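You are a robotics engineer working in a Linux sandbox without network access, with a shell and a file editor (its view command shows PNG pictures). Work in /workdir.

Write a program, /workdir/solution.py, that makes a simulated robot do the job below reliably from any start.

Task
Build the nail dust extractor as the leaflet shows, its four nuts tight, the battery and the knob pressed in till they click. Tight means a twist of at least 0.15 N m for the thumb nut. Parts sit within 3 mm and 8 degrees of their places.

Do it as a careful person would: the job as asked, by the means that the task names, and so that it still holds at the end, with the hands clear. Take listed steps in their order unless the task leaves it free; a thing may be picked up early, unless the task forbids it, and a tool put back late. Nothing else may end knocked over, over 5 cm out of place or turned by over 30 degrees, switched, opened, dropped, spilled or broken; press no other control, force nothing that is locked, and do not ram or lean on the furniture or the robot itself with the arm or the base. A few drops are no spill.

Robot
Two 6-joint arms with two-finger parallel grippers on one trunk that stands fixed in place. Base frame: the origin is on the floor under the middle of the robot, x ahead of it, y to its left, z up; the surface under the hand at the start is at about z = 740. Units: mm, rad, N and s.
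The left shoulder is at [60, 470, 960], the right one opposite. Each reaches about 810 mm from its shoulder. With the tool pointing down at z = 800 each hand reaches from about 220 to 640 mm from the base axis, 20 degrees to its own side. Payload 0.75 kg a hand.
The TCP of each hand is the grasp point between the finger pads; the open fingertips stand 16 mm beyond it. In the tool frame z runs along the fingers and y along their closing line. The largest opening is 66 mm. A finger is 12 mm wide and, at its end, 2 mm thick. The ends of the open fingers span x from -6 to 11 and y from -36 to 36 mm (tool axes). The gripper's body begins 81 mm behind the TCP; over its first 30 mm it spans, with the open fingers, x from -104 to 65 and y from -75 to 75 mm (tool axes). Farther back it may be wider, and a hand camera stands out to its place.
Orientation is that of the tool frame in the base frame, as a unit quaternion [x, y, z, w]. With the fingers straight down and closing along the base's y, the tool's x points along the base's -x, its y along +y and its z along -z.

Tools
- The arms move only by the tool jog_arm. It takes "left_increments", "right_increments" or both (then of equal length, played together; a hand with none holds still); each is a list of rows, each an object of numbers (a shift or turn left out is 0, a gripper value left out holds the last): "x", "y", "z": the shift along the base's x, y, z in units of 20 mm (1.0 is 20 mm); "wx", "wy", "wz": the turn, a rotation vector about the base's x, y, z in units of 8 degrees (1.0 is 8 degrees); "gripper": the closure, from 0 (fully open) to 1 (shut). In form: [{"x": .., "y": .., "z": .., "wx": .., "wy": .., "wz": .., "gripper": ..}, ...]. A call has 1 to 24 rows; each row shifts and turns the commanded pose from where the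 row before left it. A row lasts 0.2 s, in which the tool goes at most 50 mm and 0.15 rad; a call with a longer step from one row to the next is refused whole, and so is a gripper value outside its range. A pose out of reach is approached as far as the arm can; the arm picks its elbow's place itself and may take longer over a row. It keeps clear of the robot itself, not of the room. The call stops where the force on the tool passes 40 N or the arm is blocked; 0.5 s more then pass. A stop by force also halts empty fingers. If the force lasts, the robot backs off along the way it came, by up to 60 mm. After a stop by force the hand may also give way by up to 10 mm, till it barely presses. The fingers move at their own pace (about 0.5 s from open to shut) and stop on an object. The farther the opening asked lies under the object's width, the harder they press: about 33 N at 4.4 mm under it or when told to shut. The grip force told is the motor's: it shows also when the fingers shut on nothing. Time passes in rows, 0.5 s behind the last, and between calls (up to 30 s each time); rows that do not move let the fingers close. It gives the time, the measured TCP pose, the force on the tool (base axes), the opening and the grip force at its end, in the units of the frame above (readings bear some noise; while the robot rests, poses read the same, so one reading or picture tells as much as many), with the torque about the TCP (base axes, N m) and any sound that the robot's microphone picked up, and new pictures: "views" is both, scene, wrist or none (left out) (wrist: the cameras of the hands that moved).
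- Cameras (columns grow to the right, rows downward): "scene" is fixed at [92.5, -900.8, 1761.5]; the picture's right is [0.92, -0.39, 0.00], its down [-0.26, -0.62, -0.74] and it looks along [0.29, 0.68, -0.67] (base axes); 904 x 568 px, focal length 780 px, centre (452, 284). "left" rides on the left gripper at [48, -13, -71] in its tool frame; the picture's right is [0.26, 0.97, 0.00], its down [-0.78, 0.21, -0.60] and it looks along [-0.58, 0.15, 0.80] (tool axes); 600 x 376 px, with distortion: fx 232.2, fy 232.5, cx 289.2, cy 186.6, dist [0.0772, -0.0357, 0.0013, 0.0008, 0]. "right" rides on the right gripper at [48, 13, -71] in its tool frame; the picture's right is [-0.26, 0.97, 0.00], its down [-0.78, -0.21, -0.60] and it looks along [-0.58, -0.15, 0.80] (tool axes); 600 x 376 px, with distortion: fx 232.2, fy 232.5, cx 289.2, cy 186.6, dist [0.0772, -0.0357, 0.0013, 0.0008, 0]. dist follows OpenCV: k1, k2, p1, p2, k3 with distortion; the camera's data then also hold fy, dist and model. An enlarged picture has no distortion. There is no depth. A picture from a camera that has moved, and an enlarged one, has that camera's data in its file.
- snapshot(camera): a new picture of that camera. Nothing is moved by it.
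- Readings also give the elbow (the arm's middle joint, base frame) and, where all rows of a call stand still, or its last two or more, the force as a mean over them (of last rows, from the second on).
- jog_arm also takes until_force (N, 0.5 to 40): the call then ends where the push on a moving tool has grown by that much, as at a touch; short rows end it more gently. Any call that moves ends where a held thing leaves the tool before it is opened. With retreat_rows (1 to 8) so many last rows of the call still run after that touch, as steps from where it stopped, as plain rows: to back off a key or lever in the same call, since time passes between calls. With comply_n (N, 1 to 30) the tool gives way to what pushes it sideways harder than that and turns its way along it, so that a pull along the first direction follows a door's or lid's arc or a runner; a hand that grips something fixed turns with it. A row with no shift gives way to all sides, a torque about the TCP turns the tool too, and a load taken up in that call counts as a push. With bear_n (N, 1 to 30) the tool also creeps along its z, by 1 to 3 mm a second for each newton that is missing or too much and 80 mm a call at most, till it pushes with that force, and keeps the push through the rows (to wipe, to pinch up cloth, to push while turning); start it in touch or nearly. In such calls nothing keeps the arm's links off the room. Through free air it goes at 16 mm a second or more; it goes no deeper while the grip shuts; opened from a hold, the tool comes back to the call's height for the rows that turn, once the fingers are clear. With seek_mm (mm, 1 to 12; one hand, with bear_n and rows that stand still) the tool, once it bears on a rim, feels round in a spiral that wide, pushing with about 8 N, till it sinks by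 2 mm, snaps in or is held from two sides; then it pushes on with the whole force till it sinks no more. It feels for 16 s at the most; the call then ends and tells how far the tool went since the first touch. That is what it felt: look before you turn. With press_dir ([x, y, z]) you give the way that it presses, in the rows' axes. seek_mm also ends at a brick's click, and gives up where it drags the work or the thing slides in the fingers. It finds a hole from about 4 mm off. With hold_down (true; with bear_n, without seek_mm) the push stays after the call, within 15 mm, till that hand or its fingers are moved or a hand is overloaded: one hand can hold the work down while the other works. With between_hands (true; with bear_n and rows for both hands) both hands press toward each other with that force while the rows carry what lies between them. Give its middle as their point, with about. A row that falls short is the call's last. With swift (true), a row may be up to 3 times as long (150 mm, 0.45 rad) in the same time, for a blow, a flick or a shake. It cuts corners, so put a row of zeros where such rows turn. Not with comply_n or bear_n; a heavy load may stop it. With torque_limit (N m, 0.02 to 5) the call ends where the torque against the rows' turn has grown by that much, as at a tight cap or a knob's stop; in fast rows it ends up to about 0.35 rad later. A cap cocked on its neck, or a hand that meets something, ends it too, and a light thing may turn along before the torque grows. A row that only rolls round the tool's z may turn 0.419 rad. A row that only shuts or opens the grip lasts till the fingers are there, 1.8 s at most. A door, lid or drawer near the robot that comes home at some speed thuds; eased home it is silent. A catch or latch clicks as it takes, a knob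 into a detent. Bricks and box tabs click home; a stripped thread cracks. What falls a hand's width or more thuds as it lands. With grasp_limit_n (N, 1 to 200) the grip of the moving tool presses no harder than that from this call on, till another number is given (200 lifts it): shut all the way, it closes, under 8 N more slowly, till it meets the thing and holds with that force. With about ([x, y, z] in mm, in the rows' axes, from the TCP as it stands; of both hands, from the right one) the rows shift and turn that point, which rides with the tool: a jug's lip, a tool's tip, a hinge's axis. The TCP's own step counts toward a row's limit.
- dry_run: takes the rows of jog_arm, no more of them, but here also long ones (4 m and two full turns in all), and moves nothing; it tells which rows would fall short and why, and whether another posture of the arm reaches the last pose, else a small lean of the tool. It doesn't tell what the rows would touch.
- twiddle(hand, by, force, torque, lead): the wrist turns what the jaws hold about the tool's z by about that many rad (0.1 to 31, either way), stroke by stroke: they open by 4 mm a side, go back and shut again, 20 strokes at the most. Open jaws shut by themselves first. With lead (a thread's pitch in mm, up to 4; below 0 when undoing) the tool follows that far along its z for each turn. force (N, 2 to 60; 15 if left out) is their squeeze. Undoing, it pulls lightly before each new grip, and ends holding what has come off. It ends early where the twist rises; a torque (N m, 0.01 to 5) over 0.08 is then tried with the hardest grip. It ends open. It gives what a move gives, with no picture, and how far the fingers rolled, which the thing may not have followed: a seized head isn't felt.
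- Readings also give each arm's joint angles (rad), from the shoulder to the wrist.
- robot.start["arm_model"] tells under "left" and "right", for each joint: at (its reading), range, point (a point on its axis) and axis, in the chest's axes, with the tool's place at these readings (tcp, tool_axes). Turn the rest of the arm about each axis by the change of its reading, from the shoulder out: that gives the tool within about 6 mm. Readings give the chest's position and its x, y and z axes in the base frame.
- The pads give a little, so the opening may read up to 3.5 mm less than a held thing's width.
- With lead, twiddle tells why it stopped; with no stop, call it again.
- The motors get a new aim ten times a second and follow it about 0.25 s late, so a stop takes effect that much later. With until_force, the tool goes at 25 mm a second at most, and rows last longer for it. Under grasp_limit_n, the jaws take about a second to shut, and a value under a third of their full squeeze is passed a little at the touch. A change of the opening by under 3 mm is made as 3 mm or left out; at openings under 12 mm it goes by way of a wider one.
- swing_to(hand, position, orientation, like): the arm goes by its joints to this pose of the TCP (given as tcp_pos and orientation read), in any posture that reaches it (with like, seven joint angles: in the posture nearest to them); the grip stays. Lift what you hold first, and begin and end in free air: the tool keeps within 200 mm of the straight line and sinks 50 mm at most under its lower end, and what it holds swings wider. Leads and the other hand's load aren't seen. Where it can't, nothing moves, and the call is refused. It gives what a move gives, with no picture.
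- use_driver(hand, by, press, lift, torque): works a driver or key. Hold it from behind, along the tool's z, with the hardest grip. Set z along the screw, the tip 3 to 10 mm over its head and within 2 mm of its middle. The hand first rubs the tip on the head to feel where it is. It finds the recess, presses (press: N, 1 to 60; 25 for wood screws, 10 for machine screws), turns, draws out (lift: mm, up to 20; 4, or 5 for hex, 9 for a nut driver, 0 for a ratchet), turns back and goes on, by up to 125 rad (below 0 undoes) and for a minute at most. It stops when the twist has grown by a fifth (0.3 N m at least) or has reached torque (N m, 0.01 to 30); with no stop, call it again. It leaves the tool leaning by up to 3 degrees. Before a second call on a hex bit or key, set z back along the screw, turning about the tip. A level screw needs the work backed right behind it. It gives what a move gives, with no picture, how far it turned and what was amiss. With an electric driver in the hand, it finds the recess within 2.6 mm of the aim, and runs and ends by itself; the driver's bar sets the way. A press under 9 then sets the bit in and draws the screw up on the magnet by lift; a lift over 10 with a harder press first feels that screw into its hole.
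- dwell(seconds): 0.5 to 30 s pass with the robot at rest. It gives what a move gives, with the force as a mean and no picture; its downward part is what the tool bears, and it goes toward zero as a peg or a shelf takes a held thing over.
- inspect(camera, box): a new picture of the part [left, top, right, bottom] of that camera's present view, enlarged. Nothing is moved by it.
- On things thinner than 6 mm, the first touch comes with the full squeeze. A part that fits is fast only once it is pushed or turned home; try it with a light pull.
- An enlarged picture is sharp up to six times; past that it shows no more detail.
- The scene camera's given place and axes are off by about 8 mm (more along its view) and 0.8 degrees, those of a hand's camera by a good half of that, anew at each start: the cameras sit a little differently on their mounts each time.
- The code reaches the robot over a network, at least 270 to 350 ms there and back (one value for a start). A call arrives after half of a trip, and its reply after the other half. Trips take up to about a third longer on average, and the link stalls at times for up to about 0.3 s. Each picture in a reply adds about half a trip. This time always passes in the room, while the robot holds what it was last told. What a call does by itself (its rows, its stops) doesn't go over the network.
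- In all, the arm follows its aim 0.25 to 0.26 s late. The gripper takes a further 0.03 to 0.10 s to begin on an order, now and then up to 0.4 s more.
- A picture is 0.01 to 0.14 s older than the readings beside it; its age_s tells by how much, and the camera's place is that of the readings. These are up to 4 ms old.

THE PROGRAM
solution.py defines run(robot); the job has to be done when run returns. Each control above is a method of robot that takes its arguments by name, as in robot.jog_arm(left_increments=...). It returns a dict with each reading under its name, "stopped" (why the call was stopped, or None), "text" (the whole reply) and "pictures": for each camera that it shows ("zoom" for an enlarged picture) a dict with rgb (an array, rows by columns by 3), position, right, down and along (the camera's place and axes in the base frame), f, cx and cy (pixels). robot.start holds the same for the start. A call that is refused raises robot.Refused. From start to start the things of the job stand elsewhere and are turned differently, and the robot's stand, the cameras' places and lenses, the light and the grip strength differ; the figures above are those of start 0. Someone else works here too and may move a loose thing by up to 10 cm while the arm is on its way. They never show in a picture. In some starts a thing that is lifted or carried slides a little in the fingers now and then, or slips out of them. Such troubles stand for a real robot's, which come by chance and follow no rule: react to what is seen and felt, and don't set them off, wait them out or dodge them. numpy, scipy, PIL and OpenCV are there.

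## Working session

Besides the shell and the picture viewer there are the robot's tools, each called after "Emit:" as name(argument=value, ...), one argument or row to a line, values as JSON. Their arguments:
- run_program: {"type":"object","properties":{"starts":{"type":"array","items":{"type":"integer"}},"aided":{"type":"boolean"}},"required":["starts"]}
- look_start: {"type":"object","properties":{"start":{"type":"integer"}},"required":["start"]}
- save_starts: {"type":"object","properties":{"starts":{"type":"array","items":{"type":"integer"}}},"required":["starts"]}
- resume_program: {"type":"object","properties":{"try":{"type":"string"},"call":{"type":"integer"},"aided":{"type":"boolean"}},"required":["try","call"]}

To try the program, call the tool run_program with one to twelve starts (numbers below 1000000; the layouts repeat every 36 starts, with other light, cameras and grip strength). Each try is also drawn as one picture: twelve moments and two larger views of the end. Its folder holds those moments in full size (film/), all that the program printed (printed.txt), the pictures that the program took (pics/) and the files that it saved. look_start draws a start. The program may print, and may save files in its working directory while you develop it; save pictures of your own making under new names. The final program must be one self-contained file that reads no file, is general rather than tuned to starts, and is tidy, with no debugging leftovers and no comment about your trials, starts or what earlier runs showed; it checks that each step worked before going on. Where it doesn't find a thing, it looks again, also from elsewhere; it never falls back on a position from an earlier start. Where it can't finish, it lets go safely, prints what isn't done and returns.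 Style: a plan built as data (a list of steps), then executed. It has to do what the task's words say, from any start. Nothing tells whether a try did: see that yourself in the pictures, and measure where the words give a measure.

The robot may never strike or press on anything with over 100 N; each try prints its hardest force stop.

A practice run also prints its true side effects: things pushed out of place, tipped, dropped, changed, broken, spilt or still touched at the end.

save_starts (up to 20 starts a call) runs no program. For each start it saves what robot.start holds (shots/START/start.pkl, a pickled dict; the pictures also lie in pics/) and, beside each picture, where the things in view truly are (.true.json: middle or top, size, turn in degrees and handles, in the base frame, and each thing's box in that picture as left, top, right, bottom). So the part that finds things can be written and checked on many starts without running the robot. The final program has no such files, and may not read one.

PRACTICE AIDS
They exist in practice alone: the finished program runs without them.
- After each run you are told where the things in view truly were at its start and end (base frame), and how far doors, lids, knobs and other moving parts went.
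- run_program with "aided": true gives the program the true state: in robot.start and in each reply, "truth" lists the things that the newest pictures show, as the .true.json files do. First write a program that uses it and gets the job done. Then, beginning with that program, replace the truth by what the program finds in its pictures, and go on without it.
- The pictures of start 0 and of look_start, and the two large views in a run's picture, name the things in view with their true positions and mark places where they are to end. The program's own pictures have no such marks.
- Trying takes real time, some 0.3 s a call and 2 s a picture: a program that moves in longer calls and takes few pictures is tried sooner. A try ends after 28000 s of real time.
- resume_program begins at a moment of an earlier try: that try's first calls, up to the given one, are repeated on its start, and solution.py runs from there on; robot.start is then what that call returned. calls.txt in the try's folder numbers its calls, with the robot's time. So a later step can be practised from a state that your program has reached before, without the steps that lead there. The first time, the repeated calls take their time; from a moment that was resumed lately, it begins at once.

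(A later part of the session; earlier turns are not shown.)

```bash
cd /workdir && cat src/a_geometry.py src/b_arm.py
```

```text
import copy
import itertools

import cv2
import numpy as np
from scipy.spatial import ConvexHull
from scipy.spatial.transform import Rotation

TABLE = 740.0
UP = np.array([0.0, 0.0, 1.0])


# ---------------------------------------------------------------- geometry

def spin(vector):
    """Rotation matrix of a rotation vector."""
    return cv2.Rodrigues(np.array(vector, float))[0]


def unspin(matrix):
    """Rotation vector of a rotation matrix."""
    axis = np.array([matrix[2, 1] - matrix[1, 2], matrix[0, 2] - matrix[2, 0], matrix[1, 0] - matrix[0, 1]]) / 2
    sine, cosine = np.linalg.norm(axis), (np.trace(matrix) - 1) / 2
    if cosine < -0.99:
        return Rotation.from_matrix(matrix).as_rotvec()
    return axis * (np.arctan2(sine, cosine) / sine if sine > 1e-9 else 1.0)


def pose(place=(0, 0, 0), axes=None):
    result = np.eye(4)
    result[:3, 3] = place
    if axes is not None:
        result[:3, :3] = axes
    return result


def flat(place, yaw=0.0):
    return pose(place, spin([0, 0, yaw]))


def inverse(a):
    return pose(-a[:3, :3].T @ a[:3, 3], a[:3, :3].T)


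def carry(a, points):
    return np.asarray(points) @ a[:3, :3].T + a[:3, 3]


def shifted(a, shift):
    return pose(shift) @ a


def raised(a, height):
    return shifted(a, height * UP)


def nudged(a, twist, pivot):
    """The pose a, turned by twist[3:] about the pivot and shifted by twist[:3]."""
    turn = spin(twist[3:])
    return pose(pivot - turn @ pivot + twist[:3], turn) @ a


def twist_between(a, b, pivot):
    """The twist about the pivot that takes pose a to pose b."""
    change = b @ inverse(a)
    return np.r_[carry(change, pivot) - pivot, unspin(change[:3, :3])]


def blend(a, b, t):
    turn = unspin(b[:3, :3] @ a[:3, :3].T)
    return pose(a[:3, 3] + t * (b[:3, 3] - a[:3, 3]), spin(t * turn) @ a[:3, :3])


def line_of(a, b, step, turn_step=0.1):
    """Poses along the straight way from a to b, without a."""
    twist = twist_between(a, b, a[:3, 3])
    count = int(max(np.linalg.norm(twist[:3]) / step, np.linalg.norm(twist[3:]) / turn_step)) + 1
    return [blend(a, b, (i + 1) / count) for i in range(count)]


def hand_pose(place, yaw=0.0, lean=0.0):
    """Fingers down, closing across the heading yaw, their tips swung towards that heading by lean."""
    return pose(place, spin([0, 0, yaw]) @ spin([0, -lean, 0]) @ np.diag([-1.0, 1.0, -1.0]))


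def yaw_of(a):
    return np.arctan2(a[1, 0], a[0, 0])


def tilt_of(a):
    return np.arccos(np.clip(a[2, 2], -1, 1))


def is_upright(a):
    return tilt_of(a) < 0.6


def wrapped(angle):
    return (angle + np.pi) % (2 * np.pi) - np.pi


def unit(vector):
    return np.asarray(vector, float) / (np.linalg.norm(vector) + 1e-12)


def heading(vector):
    return np.arctan2(vector[1], vector[0])


def spread(shift, turn):
    """Covariance of a twist with these deviations (mm, degrees), one for all axes or one for each."""
    return np.diag(np.r_[np.broadcast_to(shift, 3), np.radians(np.broadcast_to(turn, 3))] ** 2)


def moved_spread(covariance, offset):
    """A twist's covariance, told about a pivot that lies at this offset from its own."""
    lever = np.eye(6)
    lever[:3, 3:] = np.cross(np.eye(3), offset).T
    return lever @ covariance @ lever.T


def grid(middle, half_x, half_y, step):
    x, y = np.meshgrid(np.arange(-half_x, half_x + 0.1, step), np.arange(-half_y, half_y + 0.1, step))
    return np.c_[x.ravel(), y.ravel(), 0 * x.ravel()] + middle


def compass(count):
    """So many level unit vectors, evenly spread."""
    angles = np.arange(count) * 2 * np.pi / count
    return np.c_[np.cos(angles), np.sin(angles), 0 * angles]


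class Solid:
    """A convex body."""

    def __init__(self, corners):
        self.corners = np.array(corners, float)
        planes = np.unique(ConvexHull(self.corners).equations.round(5), axis=0)
        self.normals, self.levels = planes[:, :3].T, planes[:, 3]

    def distance(self, points):
        return (points @ self.normals + self.levels).max(-1)

    def hides(self, points, eye, grown):
        here, there = points @ self.normals + self.levels - grown, eye @ self.normals + self.levels - grown
        crossing = here / np.where(here == there, 1e-9, here - there)
        enter, leave = np.where(here > 0, crossing, 0).max(-1), np.where(there > 0, crossing, 1).min(-1)
        return (enter < leave) & ~((here > 0) & (there > 0)).any(-1)

    def skin(self, step):
        """Points on its surface, about a step apart."""
        points = []
        for a, b, c in self.corners[ConvexHull(self.corners).simplices]:
            count = int(max(np.linalg.norm([b - a, c - a, c - b], axis=1)) / step * 2) + 1
            points += [a + (i * (b - a) + j * (c - a)) / count for i in range(count + 1) for j in range(count + 1 - i)]
        points = np.array(points)
        return np.vstack([self.corners, points[np.unique(np.floor(points / step), axis=0, return_index=True)[1]]])


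def box(xs, ys, zs):
    return Solid(list(itertools.product(xs, ys, zs)))


class Trouble(Exception):
    """Something that didn't work."""


# ---------------------------------------------------------------- arms

class Chain:
    """Kinematics of one arm: waist, shoulder, elbow, forearm roll, wrist pitch and wrist roll."""
    AXES = np.eye(3)[[2, 1, 1, 2, 1, 2]]
    LINKS = np.array([[0, 0, 0], [59.55, 0, 300], [0, 0, 300], [0, 0, 0], [0, 0, 0], [0, 0, 199.7]])

    def __init__(self, model, chest):
        self.shoulder = carry(chest, model["point"][1])
        self.base = chest[:3, :3]

    def forward(self, q, jacobian=False):
        turn, place = self.base, self.shoulder
        axes, points = np.empty((6, 3)), np.empty((6, 3))
        for j in range(6):
            axes[j], points[j] = turn @ self.AXES[j], place
            turn = turn @ spin(self.AXES[j] * q[j])
            place = place + turn @ self.LINKS[j]
        if jacobian:
            return pose(place, turn), np.vstack([np.cross(axes, place - points).T, axes.T])
        return pose(place, turn)

    def wrist(self, tool):
        """The wrist's place, from the shoulder."""
        return (carry(tool, -self.LINKS[5]) - self.shoulder) @ self.base

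    def solve(self, tool):
        """The elbow-up joint angles for a pose; None where there are none."""
        wrist = self.wrist(tool)
        upper, fore, stretch = np.linalg.norm([self.LINKS[1], self.LINKS[2], wrist], axis=1)
        cosine = (stretch ** 2 - upper ** 2 - fore ** 2) / (2 * upper * fore)
        if abs(cosine) > 1:
            return None
        bend, crank = np.arccos(cosine), np.arctan2(*self.LINKS[1, [0, 2]])
        pitch = np.arctan2(np.hypot(*wrist[:2]), wrist[2]) - np.arctan2(fore * np.sin(bend), upper + fore * cosine)
        rest = (self.base @ spin([0, 0, heading(wrist)]) @ spin([0, pitch + bend, 0])).T @ tool[:3, :3]
        return np.array([heading(wrist), pitch - crank, bend + crank,
                         heading(rest[:, 2]), tilt_of(rest), np.arctan2(rest[2, 1], -rest[2, 0])])


def finger_corners(side):
    """Cuts through a shut finger from its tip to its root, in the tool frame."""
    cuts = [(16, (-1, 9), (0, 1.5)), (-34, (-20, 19), (4.3, 23)), (-50, (-26, 28), (5.8, 26.3)), (-81, (-20, 20), (7, 26.5))]
    return [(x, side * y, z) for z, xs, ys in cuts for x in xs for y in ys]


FINGERS = {side: [Solid(finger_corners(side)[:8]), Solid(finger_corners(side)[4:])] for side in (1, -1)}
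FINGER_SKIN = Solid(finger_corners(1)).skin(5)
BODY_SKIN = np.vstack([solid.skin(14) for solid in (
    box((-30, 30), (-76, 76), (-110, -81)),
    Solid([(x, y, z) for x, z in ((55, -59), (67, -72), (57, -86), (42, -72)) for y in (-24, 24)]),
    Solid([(x, y, z) for x, z in ((-104, -81), (-118, -112), (-75, -146), (-66, -100)) for y in (-24, 24)]))]
    + [box((-32, 32), (-35, 35), (-225, -130)).corners])
FINGERTIP = np.array([4.0, 0, 16])


def hand_skin(gap):
    finger = FINGER_SKIN + [0, gap / 2, 0]
    return np.vstack([finger, finger * [1, -1, 1], BODY_SKIN])


class Arm:
    """One arm with its hand. All poses that it takes and gives are true ones, as far as it is calibrated."""
    LOWEST, HIGHEST = np.array([-1.5, -1.0, 0.4, -1.5, 0.3, -2.95]), np.array([1.5, 1.2, 2.8, 1.5, 2.12, 2.95])
    STIFFNESS = np.array([200, 270, 230, 60, 90, 20])  # N m per rad

    def __init__(self, robot, side):
        start = robot.start
        self.robot, self.side, self.reply = robot, side, start
        self.chain = Chain(start["arm_model"][side], pose(start["chest position"], np.transpose(start["chest axes"])))
        self.lens = start["pictures"][side]
        self.nominal_mount = inverse(self.read_pose()) @ camera_pose(self.lens)
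        self.offsets, self.mount, self.slack = np.zeros(6), np.eye(4), 7.0
        self.command, self.aim = self.read_pose(), self.angles
        self.way, self.trim = np.zeros(6), np.zeros(6)
        self.load, self.grip, self.width = None, None, 0.0
        self.adrift, self.clicked = True, False

    def reading(self, name):
        return self.reply[self.side + "_" + name]

    def read_pose(self):
        return pose(self.reading("tcp_pos"), Rotation.from_quat(self.reading("orientation")).as_matrix())

    @property
    def angles(self):
        return self.chain.solve(self.read_pose())

    @property
    def tool(self):
        return self.chain.forward(self.angles + self.offsets)

    @property
    def target(self):
        """The pose that the tool was last sent to."""
        return self.chain.forward(self.aim + self.offsets)

    @property
    def error(self):
        """The twist from where the tool is to where it was sent."""
        tool = self.tool
        return twist_between(tool, self.target, tool[:3, 3])

    @property
    def gap(self):
        return self.reading("finger_gap")

    @property
    def push(self):
        """The downward force, less the joints' friction on the way down."""
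        return self.reading("ft_force")[2] - 3.5

    @property
    def twist(self):
        """The torque against a clockwise turn about the upright, as the wrist's roll tells it."""
        axis = self.read_pose()[:3, 2]
        return np.dot(self.reading("ft_torque"), axis) / axis[2]

    def posture(self, tool):
        """Motor angles that bring the tool to a pose; None if it is out of reach."""
        q = self.chain.solve(tool)
        if q is None:
            return None
        q = q - self.offsets
        return q if (q > self.LOWEST).all() and (q < self.HIGHEST).all() else None

    def reachable(self, tool):
        q = self.posture(tool)
        if q is None:
            raise Trouble("the way is out of the %s arm's reach" % self.side)
        return q

    def lifted(self, tool, level, reach):
        """The pose raised to a level, and drawn in till the wrist is within this reach."""
        tool = raised(tool, max(0, level - tool[2, 3]))
        wrist = self.chain.wrist(tool)
        excess = np.hypot(*wrist[:2]) - np.sqrt(reach ** 2 - wrist[2] ** 2)
        return shifted(tool, -max(0, excess) * self.chain.base @ unit(wrist * [1, 1, 0]))

    def skin(self):
        """Points on the hand and on what it holds, in the tool frame."""
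        points = hand_skin(self.gap)
        return points if self.load is None else np.vstack([points, carry(self.grip, self.load.kind.skin)])

    def send(self, commands, **options):
        """Plays these commanded poses as rows."""
        rows = []
        for goal in commands:
            for target in line_of(self.command, goal, 48, 0.14):
                twist = twist_between(self.command, target, self.command[:3, 3])
                values = np.r_[twist[:3] / 20, twist[3:] / np.radians(8)]
                rows.append(dict(zip(("x", "y", "z", "wx", "wy", "wz"), values.tolist())))
                self.command = target
        for first in range(0, len(rows), 24):
            self.jog(rows[first:first + 24], **options)

    def jog(self, rows, **options):
        self.reply = self.robot.jog_arm(**{self.side + "_increments": rows}, **options)
        self.clicked |= any(sound in str(self.reply.get("heard")) for sound in ("snap", "click"))
        if self.reply["stopped"]:
            self.command, self.aim, self.adrift = self.read_pose(), self.angles, True
            raise Stopped(self.reply["stopped"])

    def lead(self, q):
        """By how much each joint has to be led for its sag and for its friction, the way it last went."""
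        out = np.hypot(*self.chain.wrist(self.chain.forward(q))[:2])
        sag, friction = np.array([[0, 2.5 - 0.061 * out, -6, 0, 0, 0], [2, 9.7 + 0.0234 * out, 8, 2, 1, 3]])
        return (sag + self.way * friction) / 1000

    def command_for(self, q):
        self.way = np.clip(self.way + (q - self.aim) / 0.0015, -1, 1)
        self.aim = q
        return self.chain.forward(q + self.lead(q) + self.trim)

    def play(self, postures, hold=1):
        commands = [self.command_for(q) for q in postures]
        self.send(commands + commands[-1:] * hold)

    def follow(self, poses, hold=1):
        self.play([self.reachable(tool) for tool in poses], hold)

    def slide(self, goal, step=20.0):
        """A straight move."""
        self.follow(line_of(self.target, goal, step))

    def correct(self, gain, height=True):
        """Trims the next moves by the present error. The wrist takes up the level part, as it has the least friction."""
        joints, axes = ([1, 3, 4, 5], [0, 1, 2, 5]) if height else ([3, 4, 5], [0, 1, 5])
        jacobian = self.chain.forward(self.angles + self.offsets, True)[1]
        self.trim[joints] += gain * np.linalg.solve(jacobian[np.ix_(axes, joints)], self.error[axes])
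        self.trim = np.clip(self.trim, -0.04, 0.04)

    def descend(self, goal, tolerance=0.7):
        """Comes down to a pose through what should be free air, more exactly with each stage."""
        height = self.target[2, 3] - goal[2, 3]
        stages = [stage for stage in (14, 9, 5, 2) if stage < height - 3]
        for stage in stages + [0]:
            self.slide(raised(goal, stage), 6)
            if self.push > 10:
                raise Trouble("something is in the way of the %s hand" % self.side)
            if stage:
                self.correct(0.85 if stage == stages[0] else 0.5, stage > 3)
        for _ in range(3):
            error = self.error
            if np.hypot(*error[:2]) > tolerance or abs(error[5]) > tolerance / 75:
                self.correct(0.6, False)
                self.play([self.aim], 0)

    def sink(self, height, step, force):
        """Goes straight down step by step; tells whether it got to the height before it pushed with the force."""
        while self.tool[2, 3] > height:
            if self.push > force or self.error[2] < -8 - 2 * force:
                return False
            self.follow([raised(self.target, -min(step, max(1, self.tool[2, 3] - height + 0.5)))])
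        return True

    def bear(self, force):
        """Pushes straight down with the fingertips, from the height that they have got to."""
        self.aim = self.reachable(raised(self.target, -max(0, self.error[2])))
        tool, jacobian = self.chain.forward(self.aim + self.offsets, True)
        torques = -force * np.r_[UP, np.cross(tool[:3, :3] @ FINGERTIP, UP)] @ jacobian / 1000
        self.send([self.chain.forward(self.aim + self.lead(self.aim) + self.trim + torques / self.STIFFNESS)] * 2)

    def rise(self, height):
        """Goes straight up, by as much of this height as the reach allows."""
        start = raised(self.target, max(0, -self.error[2]))
        poses = itertools.takewhile(lambda tool: self.posture(tool) is not None, line_of(start, raised(start, height), 7))
        self.play([self.posture(tool) for tool in poses] or [self.aim])

    def relieve(self):
        """Ends the push without lifting."""
        q = self.posture(raised(self.target, max(0, -self.error[2])))
        self.aim = self.aim if q is None else q
        self.play([self.aim], 0)

    def anchor(self):
        """Makes the commanded pose known exactly. Free air only."""
        goal = self.chain.forward(self.aim + self.lead(self.aim))
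        self.reply = self.robot.swing_to(hand=self.side, position=goal[:3, 3].tolist(),
                                         orientation=Rotation.from_matrix(goal[:3, :3]).as_quat().tolist(),
                                         like=list(self.reading("joint angles")))
        self.command, self.adrift = goal, False

    def open_to(self, gap, **options):
        self.jog([{"gripper": float(np.clip(1 - gap / 66, 0, 1))}], **options)

    def camera(self, tool):
        return tool @ self.nominal_mount @ self.mount

    def view_of(self, picture):
        q = self.chain.solve(camera_pose(picture) @ inverse(self.nominal_mount))
        tool = self.chain.forward(q + self.offsets)
        view = View(picture, self.camera(tool))
        view.tool, view.angles = tool, q
        view.covers = [(solid, tool @ pose([0, side * self.gap / 2, 0]), self.slack)
                       for side in (1, -1) for solid in FINGERS[side]]
        view.load = [(solid, tool @ self.grip, 1.0) for solid in self.load.kind.shape.solids] if self.load else []
        return view

    def look(self):
        return self.view_of(self.robot.snapshot(camera=self.side)["pictures"][self.side])

    def zoom(self, points, margin=6):
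        """An enlarged picture of the place that these points span."""
        pixels = View(self.lens, self.camera(self.tool)).project(np.asarray(points, float))
        size = np.array(self.lens["rgb"].shape[1::-1])
        low, high = np.clip(pixels.min(0) - margin, 0, size - 30), np.clip(pixels.max(0) + margin, 30, size)
        box_ = [int(value) for value in (*low, *np.maximum(high, low + 30))]
        return self.view_of(self.robot.inspect(camera=self.side, box=box_)["pictures"]["zoom"])


class Stopped(Trouble):
    """A move that the robot cut short."""
```

```bash
cd /workdir && cat src/c_vision.py
```

```text
# ---------------------------------------------------------------- pictures

LIGHT = np.array([1, 1, 1]) / 3
BLUE, TEAL, GREEN = np.array([-0.7, 0, 0.7]), np.array([-0.9, 0.45, 0.45]), np.array([-0.5, 1, -0.5])
RED, YELLOW = np.array([1.6, -0.8, -0.8]), np.array([2.0, 2.0, -4.0])


def camera_pose(picture):
    axes = np.column_stack([picture["right"], picture["down"], picture["along"]])
    return pose(picture["position"], Rotation.from_matrix(axes).as_matrix())


class View:
    """A picture with the place that it was taken from, and the solids that stand in its way."""

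    def __init__(self, picture, place):
        self.rgb, self.pose = picture["rgb"], place
        self.height, self.width = self.rgb.shape[:2]
        self.focal = np.array([picture["f"], picture.get("fy", picture["f"])])
        self.centre = np.array([picture["cx"], picture["cy"]]) - 0.5
        self.lens = np.array(picture["dist"], float) if "dist" in picture else None
        self.tone = np.log(self.rgb.astype(np.float32) + 12)
        self.tool, self.angles, self.covers, self.tinted = None, None, [], True

    @property
    def eye(self):
        return self.pose[:3, 3]

    def depth(self, points):
        return (points - self.eye) @ self.pose[:3, 2]

    def project(self, points):
        local = (points - self.eye) @ self.pose[:3, :3]
        ray = local[..., :2] / np.maximum(local[..., 2:], 1)
        if self.lens is not None:
            k1, k2, p1, p2 = self.lens[:4]
            x, y = ray[..., 0], ray[..., 1]
            r = np.minimum(x * x + y * y, 2.2)
            gain = 1 + k1 * r + k2 * r * r
            ray = np.stack([x * gain + 2 * p1 * x * y + p2 * (r + 2 * x * x),
                            y * gain + p1 * (r + 2 * y * y) + 2 * p2 * x * y], -1)
        return ray * self.focal + self.centre

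    def rays(self, pixels):
        ray = (np.reshape(pixels, (-1, 1, 2)) - self.centre) / self.focal
        if self.lens is not None:
            ray = cv2.undistortPoints(ray, np.eye(3), self.lens)
        return np.c_[ray.reshape(-1, 2), np.ones(len(ray))] @ self.pose[:3, :3].T

    def on_level(self, pixels, z):
        rays = self.rays(pixels)
        return self.eye + rays * ((z - self.eye[2]) / np.minimum(rays[:, 2:], -1e-3))

    def sample(self, image, pixels):
        pixels = pixels.astype(np.float32)
        return cv2.remap(image, pixels[..., 0], pixels[..., 1], cv2.INTER_LINEAR, borderMode=cv2.BORDER_REPLICATE)

    def frames(self, pixels):
        x, y = pixels[..., 0], pixels[..., 1]
        return (x > 2) & (x < self.width - 3) & (y > 2) & (y < self.height - 3)

    def shows(self, points):
        """Which points lie in the picture with nothing in front of them."""
        shown = self.frames(self.project(points)) & (self.depth(points) > 20)
        for solid, place, grown in self.covers:
            back = inverse(place)
            shown &= ~solid.hides(carry(back, points), carry(back, self.eye), grown)
        return shown

    def behind(self, solids):
        """The same view, with these placed solids known to stand in its way."""
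        view = copy.copy(self)
        view.covers = self.covers + [(solid, place, 1.0) for solid, place in solids]
        return view

    def table_mask(self):
        """Which pixels show the table, or what stands on it."""
        pixels = np.stack(np.meshgrid(np.arange(3, self.width, 4), np.arange(3, self.height, 4)), -1)
        shown = self.shows(self.on_level(pixels, TABLE + 20)).reshape(pixels.shape[:2]).astype(np.uint8)
        return cv2.resize(shown, (self.width, self.height), interpolation=cv2.INTER_NEAREST)

    def patches(self):
        """The colour's name, the middle pixel and the area (square mm) of each coloured patch."""
        tone, table = cv2.GaussianBlur(self.tone, (0, 0), 1.0), self.table_mask() > 0
        light, hues = tone.mean(-1), -np.diff(tone, axis=-1)
        bright = table & (light >= np.percentile(light[table], 60)) & (light < 5.55) & (np.abs(hues).max(-1) < 0.12)
        red, yellow = np.moveaxis(hues - (np.median(hues[bright], 0) if bright.any() else 0), -1, 0)
        dark = light < np.percentile(light[table], 80) - 0.95
        yellower = yellow - cv2.morphologyEx(yellow, cv2.MORPH_OPEN, np.ones((21, 21), np.uint8))
        masks = {"blue": (red < -0.2) & (yellow < -0.19), "teal": (red < -0.2) & (np.abs(yellow) < 0.15),
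                 "copper": (red > 0.1) & (yellow > 0.025) & ~dark, "pink": (red > 0.18) & (yellow < 0.01) & ~dark,
                 "cream": (yellower > 0.042) & (yellow > 0.03) & (np.abs(red - 0.02) < 0.05) & ~dark,
                 "black": cv2.morphologyEx(np.uint8(dark), cv2.MORPH_OPEN, np.ones((11, 11), np.uint8)) > 0}
        for colour, mask in masks.items():
            _, _, sizes, middles = cv2.connectedComponentsWithStats(np.uint8(mask & table))
            for count, middle in zip(sizes[1:, 4], middles[1:]):
                a, b, c = self.on_level(middle + np.array([[0, 0], [1, 0], [0, 1]]), TABLE + 12)
                yield colour, middle, count * np.linalg.norm(np.cross(b - a, c - a))

    def edge_maps(self, slack):
        """For each of eight directions, how strong an edge runs within slack pixels."""
        tone = cv2.GaussianBlur(self.tone, (0, 0), 0.9)
        dx, dy = cv2.Sobel(tone, cv2.CV_32F, 1, 0) / 4, cv2.Sobel(tone, cv2.CV_32F, 0, 1) / 4
        steps = np.array([contrast(dx * x + dy * y) for x, y, _ in compass(16)[:8].astype(np.float32)])
        steps *= steps > 0.9 * steps.max(0)
        disc = cv2.getStructuringElement(cv2.MORPH_ELLIPSE, (2 * slack + 1,) * 2)
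        return np.array([cv2.GaussianBlur(cv2.dilate(s * s / (s * s + 0.005), disc), (0, 0), slack * 0.7) for s in steps])


def contrast(step):
    """Size of a step in log colour, with a change of hue counted more than one of brightness."""
    grey = step.mean(-1)
    return np.sqrt(grey ** 2 + 2 * ((step - grey[..., None]) ** 2).sum(-1))


def edge_rows(points, along, towards=(0, 0, 0), tint=(0, 0, 0)):
    """Edge points with their direction, one of their sides, and the tint that this side has more of (if known)."""
    return np.hstack([np.broadcast_to(column, (len(points), 3)) for column in (points, along, towards, tint)])


class Shape:
    """The edges of a part in its own frame, and its solids."""

    def __init__(self, step=None, solids=()):
        self.step = step
        self.edges = self.near_edges = np.zeros((0, 12))
        self.solids, self.drums, self.blocks = list(solids), [], []

    def points_between(self, a, b):
        a, b = np.array(a, float), np.array(b, float)
        count = max(2, int(np.linalg.norm(b - a) / self.step))
        return a + (np.arange(count)[:, None] + 0.5) / count * (b - a), unit(b - a)

    def line(self, a, b, *side):
        self.edges = np.vstack([self.edges, edge_rows(*self.points_between(a, b), *side)])

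    def rectangle(self, xs, ys, z, tint=(0, 0, 0), corner=0.0):
        """The inside has more of the tint."""
        for x, inwards in zip(xs, (1, -1)):
            self.line((x, ys[0] + corner, z), (x, ys[1] - corner, z), (inwards, 0, 0), tint)
        for y, inwards in zip(ys, (1, -1)):
            self.line((xs[0] + corner, y, z), (xs[1] - corner, y, z), (0, inwards, 0), tint)

    def rim(self, x, y, z, radius, tint):
        out = compass(max(12, int(2 * np.pi * radius / self.step)))
        return edge_rows([x, y, z] + radius * out, np.cross(UP, out), -out, tint)

    def circle(self, x, y, z, radius, tint=(0, 0, 0)):
        self.edges = np.vstack([self.edges, self.rim(x, y, z, radius, tint)])

    def lips(self, *rectangle):
        """The inner edges of a rim, which are sharp only where one looks over the rim."""
        count = len(self.edges)
        self.rectangle(*rectangle)
        self.edges, self.near_edges = self.edges[:count], self.edges[count:]

    def drum(self, x, y, radius, heights, tint=None):
        """An upright cylinder; without a tint, only its flanks count as edges."""
        self.drums.append((x, y, radius, heights, tint))
        self.solids.append(Solid([[x, y, z] + radius * out for z in np.subtract(heights, (0, 0.5)) for out in compass(12)]))

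    def block(self, half_x, half_y, heights, rounding, corner, tint, levels=(-1, 1)):
        """A box whose level edges and upright corners are rounded; levels tells if its foot and its top count."""
        half = np.array([half_x, half_y, (heights[1] - heights[0]) / 2])
        self.blocks.append((np.mean(heights) * UP, half, (rounding, rounding, corner), tint, levels))
        self.solids.append(box((-half_x, half_x), (-half_y, half_y), np.subtract(heights, (0, 0.5))))

    def drum_outline(self, eye, x, y, radius, heights, tint):
        away = np.r_[eye[:2] - [x, y], 0]
        ratio = radius / (np.linalg.norm(away) + 1e-9)
        for side in (1, -1) if ratio < 0.7 else ():
            out = unit(away) * ratio + side * np.cross(UP, unit(away)) * np.sqrt(1 - ratio ** 2)
            ends = [[x, y, z] + radius * out for z in heights]
            yield edge_rows(*self.points_between(*ends), -out, (0, 0, 0) if tint is None else tint)
        for z, outwards in zip(heights, (-1, 1)) if tint is not None else ():
            rows = self.rim(x, y, z, radius, tint)
            flank_seen = ((eye - rows[:, :3]) * rows[:, 6:9]).sum(1) < 0
            yield rows[flank_seen != ((eye[2] - z) * outwards > 0)]

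    def block_outline(self, eye, middle, half, roundings, tint, levels):
        for axis, others in enumerate(([1, 2], [0, 2], [0, 1])):
            along, rounding = np.eye(3)[axis], roundings[axis]
            length = half[axis] - roundings[2 if axis < 2 else 0]
            for signs in itertools.product((1, -1), levels if axis < 2 else (1, -1)):
                corner = np.zeros(3)
                corner[others] = (half[others] - rounding) * signs
                sight = (eye - middle - corner) * (1 - along)
                out = unit(np.cross(along, sight))
                out = out * np.sign(out @ corner) + sight * rounding / (sight @ sight)
                if (out[others] * signs > 0).all():
                    ends = [middle + corner + rounding * out + end * length * along for end in (-1, 1)]
                    yield edge_rows(*self.points_between(*ends), -out, tint)

    def visible(self, eye):
        """The edge rows that can be seen from the eye."""
        near = self.near_edges[((eye - self.near_edges[:, :3]) * self.near_edges[:, 6:9]).sum(1) < 0.05 * eye[2]]
        edges = np.vstack([self.edges, near, *(rows for drum in self.drums for rows in self.drum_outline(eye, *drum))])
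        for solid in self.solids:
            edges = edges[~solid.hides(edges[:, :3], eye, -0.3)]
        return np.vstack([edges, *(rows for block in self.blocks for rows in self.block_outline(eye, *block))])


def edge_pixels(view, shape, place):
    """Points, pixels, normals and tint steps of a shape's edges that the view shows."""
    edges = shape.visible(carry(inverse(place), view.eye))
    edges = edges[view.shows(carry(place, edges[:, :3]))]
    points = carry(place, edges[:, :3])
    pixels = view.project(points)
    along = view.project(points + 0.3 * edges[:, 3:6] @ place[:3, :3].T) - pixels
    normals = along[:, ::-1] * [-1, 1] / (np.linalg.norm(along, axis=1)[:, None] + 1e-9)
    towards = view.project(points + 0.3 * edges[:, 6:9] @ place[:3, :3].T) - pixels
    return points, pixels, normals, edges[:, 9:] * np.sign((towards * normals).sum(1))[:, None]


def edge_candidates(view, pixels, normals, tints, reach, stride):
    """Offsets and weights of the picture's edges along each normal."""
    offsets = np.arange(-reach - 2, reach + 3) * stride
    across = pixels[:, None] + normals[:, None] * offsets[None, :, None]
    along = (normals[:, ::-1] * [1, -1])[:, None]
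    profile = sum(view.sample(view.tone, across + k * along) for k in (-3, -1.5, 0, 1.5, 3)) / 5
    step = profile[:, 2:] - profile[:, :-2]
    size = np.where(tints.any(1)[:, None] & view.tinted, (step * tints[:, None]).sum(2), contrast(step))
    before, here, after = size[:, :-2], size[:, 1:-1], size[:, 2:]
    peak = (here > before) & (here >= after) & (here > 0) & view.frames(across[:, 2:-2])
    fraction = 0.5 * (before - after) / np.minimum(before - 2 * here + after, -1e-9)
    return offsets[2:-2] + peak * fraction * stride, peak * (here ** 2 / (here ** 2 + 0.06 ** 2)) ** 1.5


class Fit:
    """A shape's pose as its edges in some views tell it, given a guess and that guess's covariance."""
    WIDE, NEAR, FINE = (9, 7, 5, 3.5, 2.5, 1.7, 1.2, 1), (4, 3, 2, 1.4, 1), (2, 1.4, 1)

    def __init__(self, views, shape, guess, covariance, blurs=NEAR, start=None, stride=1.0):
        self.pose = guess if start is None else start
        pivot = guess[:3, 3]
        self.support, self.count, self.information = 0.0, 0, np.zeros((6, 6))
        prior = np.linalg.inv(covariance)
        for blur in np.multiply(blurs, stride):
            slopes, offsets, weights = [], [], []
            for view in views:
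                points, pixels, normals, tints = edge_pixels(view, shape, self.pose)
                if len(points):
                    push = np.stack([((view.project(points + 0.05 * axis) - pixels) * normals).sum(1) / 0.05
                                     for axis in np.eye(3)], 1)
                    slopes.append(np.c_[push, np.cross(points - pivot, push)])
                    found = edge_candidates(view, pixels, normals, tints, int(2.5 * blur / stride) + 2, stride)
                    offsets.append(found[0])
                    weights.append(found[1])
            if not slopes:
                self.support, self.count = 0.0, 0
                break
            slopes, offsets, weights = np.vstack(slopes), np.vstack(offsets), np.vstack(weights)
            so_far, twist = twist_between(guess, self.pose, pivot), np.zeros(6)
            for _ in range(4):
                likely = weights * np.exp(-0.5 * ((offsets - (slopes @ twist)[:, None]) / blur) ** 2)
                total = likely.sum(1)
                trust = 0.3 * total / (total + 0.15) / blur ** 2
                aim = (likely * offsets).sum(1) / (total + 1e-9)
                self.information = slopes.T @ (slopes * trust[:, None])
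                twist = np.linalg.solve(self.information + prior, slopes.T @ (trust * aim) - prior @ so_far)
            self.pose = nudged(self.pose, twist, pivot)
            self.support, self.count = likely.max(1).sum(), len(likely)

    @property
    def quality(self):
        return self.support / (self.count + 5)


def search(views, shape, places, yaws, keep=5, slack=2, stance=np.eye(4)):
    """The poses among these places and yaws at which the shape's edges best meet the pictures' edges, with scores."""
    scores, counts = np.zeros((2, len(yaws), len(places)))
    middle = places.mean(0)
    for view in views:
        maps, mask = view.edge_maps(slack), view.table_mask()
        for i, yaw in enumerate(yaws):
            turned = flat((0, 0, 0), yaw) @ stance
            edges = shape.visible(carry(inverse(turned), view.eye - middle))
            edges = edges[::len(edges) // 120 + 1]
            points = places[:, None] + carry(turned, edges[:, :3])
            pixels = view.project(points)
            along = view.project(points + edges[:, 3:6] @ turned[:3, :3].T) - pixels
            bins = np.rint(np.arctan2(along[..., 0], -along[..., 1]) * 8 / np.pi).astype(int) % 8
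            framed = view.frames(pixels)
            x, y = (np.rint(pixels) * framed[..., None]).astype(int).transpose(2, 0, 1)
            shown = framed * mask[y, x]
            scores[i] += (maps[bins, y, x] * shown).mean(1)
            counts[i] += shown.mean(1)
    scores /= counts + 0.3
    best = []
    for _ in range(keep):
        i, j = np.unravel_index(scores.argmax(), scores.shape)
        best.append((scores[i, j], flat(places[j], yaws[i]) @ stance))
        near = np.linalg.norm(places - places[j], axis=1) < 3 * shape.step
        scores[np.ix_(np.abs(wrapped(yaws - yaws[i])) < 0.2, near)] = -1
    return best
```

```bash
cd /workdir && cat src/d_parts.py src/e_calibration.py
```

```text
# ---------------------------------------------------------------- the parts (mm); each stands on its origin

WALL_TOP, FLOOR, DECK, POST_TOP = 77.7, 8.5, 46.1, 88.5
POSTS = [(52.5, 52.5), (52.5, -52.5), (-52.5, 52.5), (-52.5, -52.5)]


def housing_shape():
    """The origin is under the middle of the posts; x points to the back, y to the left."""
    s = Shape(4)
    s.rectangle((-81.9, 132.1), (-81.9, 81.9), WALL_TOP)
    s.rectangle((-78.2, 78.2), (-78.2, 78.2), WALL_TOP, -LIGHT)
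    s.rectangle((-78.2, 78.2), (-78.2, 78.2), FLOOR)
    s.rectangle((-81.9, 132.1), (-134.1, -81.9), DECK)
    s.rectangle((25.1, 93.8), (-125.2, -90.6), DECK, -LIGHT)
    s.rectangle((25.1, 93.8), (-125.2, -90.6), DECK - 24.4)
    s.line((-81.9, -134.1, 6), (132.1, -134.1, 6))
    s.line((-81.9, -134.1, 6), (-81.9, -81.9, 6))
    for y, top in ((-134.1, DECK), (-81.9, DECK), (81.9, WALL_TOP)):
        s.line((-81.9, y, 6), (-81.9, y, top))
    s.solids = [box(xs, ys, (0, top)) for xs, ys, top in (
        ((-82, -78), (-82, 82), WALL_TOP), ((78, 132), (-82, 82), WALL_TOP), ((-82, 132), (78, 82), WALL_TOP),
        ((-82, 132), (-82, -78), WALL_TOP), ((-82, 25), (-134, -80), DECK), ((94, 132), (-134, -80), DECK),
        ((-82, 132), (-134, -125.2), DECK), ((-82, 132), (-90.6, -80), DECK), ((-80, 80), (-80, 80), FLOOR))]
    for x, y in POSTS:
        s.drum(x, y, 2.35, (FLOOR + 3, POST_TOP - 2))
    for y in (50, -50):
        s.drum(105, y, 3.8, (WALL_TOP + 1, 86))
    s.drum(-42, -108, 2.85, (DECK + 1, 54))
    return s


def mat_shape(half_x, pins, rails):
    s = Shape(6)
    s.rectangle((-half_x, half_x), (-145, 145), 8, -LIGHT, 10)
    s.solids = [box((-half_x - 1, half_x + 1), (-146, 146), (0, 6))]
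    s.solids += [box((x - 2.5, x + 2.5), (y - 2.5, y + 2.5), (6, 12)) for x, y in pins]
    s.solids += [box((-20, 130), (y - 4.5, y + 4.5), (6, 15.5)) for y in rails]
    return s


def wedge(front, back, half_width):
    """The room that the leaflet takes, which leans back along x."""
    profile = (front, 0), (front + 148.5, 264), (back - 40, 264), (back, 0)
    return Solid([(x, y, z) for x, z in profile for y in (-half_width, half_width)])


def leaflet_shape():
    s, up = Shape(8, [wedge(0, 190, 211)]), np.array([0.49, 0, 0.87])
    for height in (0, 8, 96, 184, 272, 303):
        s.line(height * up + [0, -210, 0], height * up + [0, 210, 0])
    for y in (-210, -101.5, 0, 101.5, 210):
        s.line((0, y, 0), (303 if abs(y) > 200 else 272) * up + [0, y, 0])
    return s


def ring_shape(radius, tint):
    s = Shape(0.8)
    s.drum(0, 0, radius, (0.35, 9.45), tint)
    s.circle(0, 0, 9.2, 2.82, -LIGHT)
    return s


def nut_shape():
    s = Shape(1.2)
    s.drum(0, 0, 11.0, (4.2, 13.5), RED)
    s.circle(0, 0, 14, 3.5, -LIGHT)
    s.circle(0, 0, 14, 10.6)
    s.circle(0, 0, 0, 3.3, -LIGHT)
    return s


def knob_shape():
    s = Shape(1.2)
    s.drum(0, 0, 10.97, (0, 14.6), RED)
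    s.circle(0, 0, 16, 9.6)
    s.circle(0, 0, 0, 3.3, -LIGHT)
    return s


def fan_shape():
    s = Shape(3)
    s.block(60, 60, (0, 25), 0.1, 6, -LIGHT)
    s.rectangle((-60, 60), (-60, 60), 25, corner=7)
    s.circle(0, 0, 25, 55.7)
    s.circle(0, 0, 25.6, 14.1, LIGHT)
    for x, y in POSTS:
        s.circle(x, y, 24.3, 2.8, -LIGHT)
    return s


def frame_shape():
    """Its bar and its pockets run along x."""
    s = Shape(3)
    for side in (1, -1):
        s.line((side * 60, -44, 11.5), (side * 60, 44, 11.5))
        s.line((-40, side * 8.55, 11.5), (40, side * 8.55, 11.5), (0, -side, 0), LIGHT)
        s.line((-40, side * 45.4, 11.5), (40, side * 45.4, 11.5))
        for end in (1, -1):
            s.line((end * 41.5, side * 10, 11.5), (end * 41.5, side * 42, 11.5))
            s.line((end * 3, side * 12, 2), (end * 3, side * 40, 2), (-end, 0, 0), LIGHT)
            s.line((end * 36.1, side * 12, 2), (end * 36.1, side * 40, 2), (end, 0, 0), LIGHT)
        s.solids += [box((side * 41.5, side * 60), (-60, 60), (0, 11.4)), box((-42, 42), (side * 45, side * 47), (0, 11.4))]
    s.solids.append(box((-42, 42), (-8.5, 8.5), (0, 11.4)))
    for x, y in POSTS:
        s.drum(x, y, 6, (13, 22.6))
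        s.circle(x, y, 23, 5.9, LIGHT)
        s.circle(x, y, 22.6, 2.8, -LIGHT)
    return s


def cassette_shape():
    s = Shape(2)
    s.block(40.65, 17.7, (0, 20), 0.5, 1.5, TEAL)
    s.lips((-39.2, 39.2), (-16.2, 16.2), 19.55, -TEAL, 2)
    return s


def grille_shape():
    """Its slots run along x."""
    s = Shape(3)
    s.rectangle((-77.2, 77.2), (-77.2, 77.2), 1.3, corner=6)
    for y in range(-40, 41, 10):
        for xs in ((11.5, 60.6), (-60.6, -11.5)):
            s.rectangle(xs, (y - 2.3, y + 2.3), 1.3, -LIGHT, 1.3)
    for x, y in POSTS:
        s.circle(x, y, 1.3, 2.5, -LIGHT)
    s.drum(0, 0, 8, (1.5, 14.4), RED)
    s.solids.append(box((-77, 77), (-77, 77), (0, 1.3)))
    return s


def battery_shape():
    s = Shape(2)
    s.block(33.9, 16.8, (0, 42), 2.5, 2.5, -LIGHT)
    for x in (-7, 0, 7):
        s.rectangle((x - 2.5, x + 2.5), (-9.5, 9.5), 42, GREEN, 1)
    return s


def rest_shape():
    s = Shape(3)
    s.block(76.3, 23.2, (0, 12), 0.5, 8, RED, levels=(-1,))
    s.block(76.1, 23.1, (12, 30), 7.5, 7.5, RED, levels=(1,))
    for x in (50, -50):
        s.circle(x, 0, 0, 4.6, -LIGHT)
    return s


class Kind:
    """A sort of part.

    turns: in how many headings it fits (0: in any).
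    hold: the width of what the fingers hold, and from which height to which they may hold it.
    squeeze: the force to hold it with. handle: it is held by something round.
    colour: the name of the colour that gives it away. topples: how many of its ways to lie are looked for.
    """

    def __init__(self, name, shape, size, turns, hold, squeeze, colour, handle=False, topples=0):
        self.name, self.shape, self.size, self.turns = name, shape, np.array(size, float), turns
        self.width, self.lowest, self.highest = hold
        self.squeeze, self.colour, self.handle = squeeze, colour, handle or not turns
        self.middle = size[2] / 2 * UP
        self.radius = np.hypot(*size[:2]) / 2 if turns else size[0] / 2
        self.corners = np.vstack([solid.corners for solid in shape.solids])
        self.skin = Solid(self.corners).skin(max(6.0, self.radius / 5))
        falls = [(0, 0, 0), (0, np.pi / 2, 0), (0, np.pi, 0), (np.pi / 2, 0, 0)][:topples + 1]
        self.stances = [self.standing(spin(fall)) for fall in falls]

    def standing(self, turn):
        """Its pose when it lies turned so, with its middle over the origin."""
        return pose(np.abs(turn[2]) @ self.size / 2 * UP - turn @ self.middle, turn)

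    def alike(self, place):
        """The poses that look like this one."""
        count = self.turns or 24
        return [place @ flat((0, 0, 0), i * 2 * np.pi / count) for i in range(count)]


DAMPER = Kind("damper", ring_shape(7.49, BLUE), (15, 15, 10), 0, (15, 1.8, 10), 8, "blue", topples=1)
SPACER = Kind("spacer", ring_shape(6.03, YELLOW), (12, 12, 10), 0, (12, 1.8, 10), 15, "cream", topples=1)
FAN = Kind("fan", fan_shape(), (120, 120, 25), 4, (40, 17, 25.6), 30, "black", handle=True)
FRAME = Kind("frame", frame_shape(), (120, 120, 23), 2, (17, 3.5, 11.5), 30, None)
CASSETTE = Kind("cassette", cassette_shape(), (81.3, 35.4, 20), 2, (35.4, 11.5, 20), 15, "teal", topples=3)
GRILLE = Kind("grille", grille_shape(), (154, 154, 15), 2, (16, 4, 15), 30, None, handle=True)
NUT = Kind("nut", nut_shape(), (22, 22, 14), 0, (22, 4.5, 14), 15, "copper", topples=2)
KNOB = Kind("knob", knob_shape(), (22, 22, 16), 0, (22, 5, 14.6), 20, "copper", topples=2)
BATTERY = Kind("battery", battery_shape(), (68, 34, 42), 2, (34, 33.5, 39.5), 30, "black", topples=3)
REST = Kind("wrist rest", rest_shape(), (152, 46, 30), 2, (46, 5, 24), 20, "pink", topples=3)
HOUSING = housing_shape()
KIT = {REST: 1, CASSETTE: 2, FAN: 1, BATTERY: 1, GRILLE: 1, FRAME: 1, NUT: 4, KNOB: 1, DAMPER: 4, SPACER: 4}
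PATCH_AREAS = {"blue": (60, 500), "cream": (50, 350), "copper": (70, 1000), "teal": (300, 5000),
               "pink": (1500, 15000), "black": (1200, 25000)}

# What surrounds the housing, from its middle: a wall and a shelf, where the leaflet may be, and where to look for props.
WALLS = Shape(solids=[box((-400, 600), (600, 700), (0, 800)), box((100, 600), (-900, -615), (0, 800))])
LEAFLET_ZONE = Shape(solids=[wedge(155, 480, 300)])
PINS = list(itertools.product((-66, -112), (-105.6, -35.2, 35.2, 105.6)))
PROPS = {"left mat": (mat_shape(135.5, PINS, ()), (-15, 300, 0), (72, 42)),
         "right mat": (mat_shape(143, (), (21.5, 96.5)), (-5, -295, 0), (72, 42)),
         "leaflet": (leaflet_shape(), (225, 0, 0), (60, 90))}
MATS = ["left mat", "right mat"]


class Thing:
    """A part that has been found."""

    def __init__(self, kind, place):
        self.kind, self.pose = kind, place
        self.seated, self.clicked, self.turned = False, False, 0.0

    @property
    def middle(self):
        return carry(self.pose, self.kind.middle)


# ---------------------------------------------------------------- calibration

class Calibration:
    """Finds each arm's joint offsets and camera mount from its views of things that lie flat and still."""
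    ARM_DOUBT = np.r_[0.03, 0.03, 0.04, 0.06, 0.04, 0.05, [4.0] * 3, [0.005] * 3]

    def __init__(self, arms):
        self.arms = arms
        self.state = np.zeros(24)
        self.prior = self.state.copy()
        self.doubt = np.tile(self.ARM_DOUBT, 2)
        self.covariance = np.diag(self.doubt ** 2)
        self.marks, self.sightings = {}, []

    def add_mark(self, name, place):
        self.marks[name] = len(self.state)
        values = np.r_[place[:3, 3], yaw_of(place)]
        self.state, self.prior = np.r_[self.state, values], np.r_[self.prior, values]
        self.doubt = np.r_[self.doubt, 40, 40, 1.0, 0.2]
        self.solve(0)

    def mark(self, name, state=None):
        values = (self.state if state is None else state)[self.marks[name]:]
        return flat(values[:3], values[3])

    def seen_from(self, state, arm, angles, name):
        """The pose of a mark in the camera's frame."""
        values = state[12 * self.arms.index(arm):]
        camera = arm.chain.forward(angles + values[:6]) @ arm.nominal_mount @ pose(values[6:9], spin(values[9:12]))
        return inverse(camera) @ self.mark(name, state)

    def miss(self, arm, angles, name, camera, place):
        """How far the model puts a mark from this place, and how that changes with the model."""
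        def error(state):
            return twist_between(place, camera @ self.seen_from(state, arm, angles, name), place[:3, 3])
        now, slopes = error(self.state), np.zeros((6, len(self.state)))
        first = 12 * self.arms.index(arm)
        for i in [*range(first, first + 12), *range(self.marks[name], self.marks[name] + 4)]:
            slopes[:, i] = (error(self.state + 1e-5 * np.eye(len(self.state))[i]) - now) / 1e-5
        return now, slopes

    def expect(self, arm, view, name):
        """Where the view should show a mark, with the covariance of that."""
        place = self.mark(name)
        slopes = self.miss(arm, view.angles, name, view.pose, place)[1]
        return place, slopes @ self.covariance @ slopes.T + moved_spread(spread(1, 0.25), place[:3, 3] - view.eye)

    def add(self, arm, view, name, fit):
        floor = moved_spread(spread(0.25, 0.06), fit.pose[:3, 3] - view.eye) + spread(0.15, 0.06)
        covariance = np.linalg.inv(fit.information + np.linalg.inv(spread(100, 30))) * 4 + floor
        self.sightings.append((arm, view.angles, name, view.pose, fit.pose, np.linalg.inv(covariance)))
        self.solve()

    def solve(self, rounds=3):
        self.misfits = []
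        for i in range(rounds + 1):
            matrix, vector = np.diag(self.doubt ** -2.0), (self.prior - self.state) / self.doubt ** 2
            self.misfits = []
            for *sighting, weight in self.sightings:
                error, slopes = self.miss(*sighting)
                self.misfits.append(error @ weight @ error)
                weight = weight / (1 + (i > 0) * self.misfits[-1] / 20)
                matrix, vector = matrix + slopes.T @ weight @ slopes, vector - slopes.T @ weight @ error
            self.covariance = np.linalg.inv(matrix)
            if rounds:
                self.state = self.state + self.covariance @ vector
        for arm, values in zip(self.arms, self.state[:24].reshape(2, 12)):
            arm.offsets, arm.mount = values[:6].copy(), pose(values[6:9], spin(values[9:]))
```

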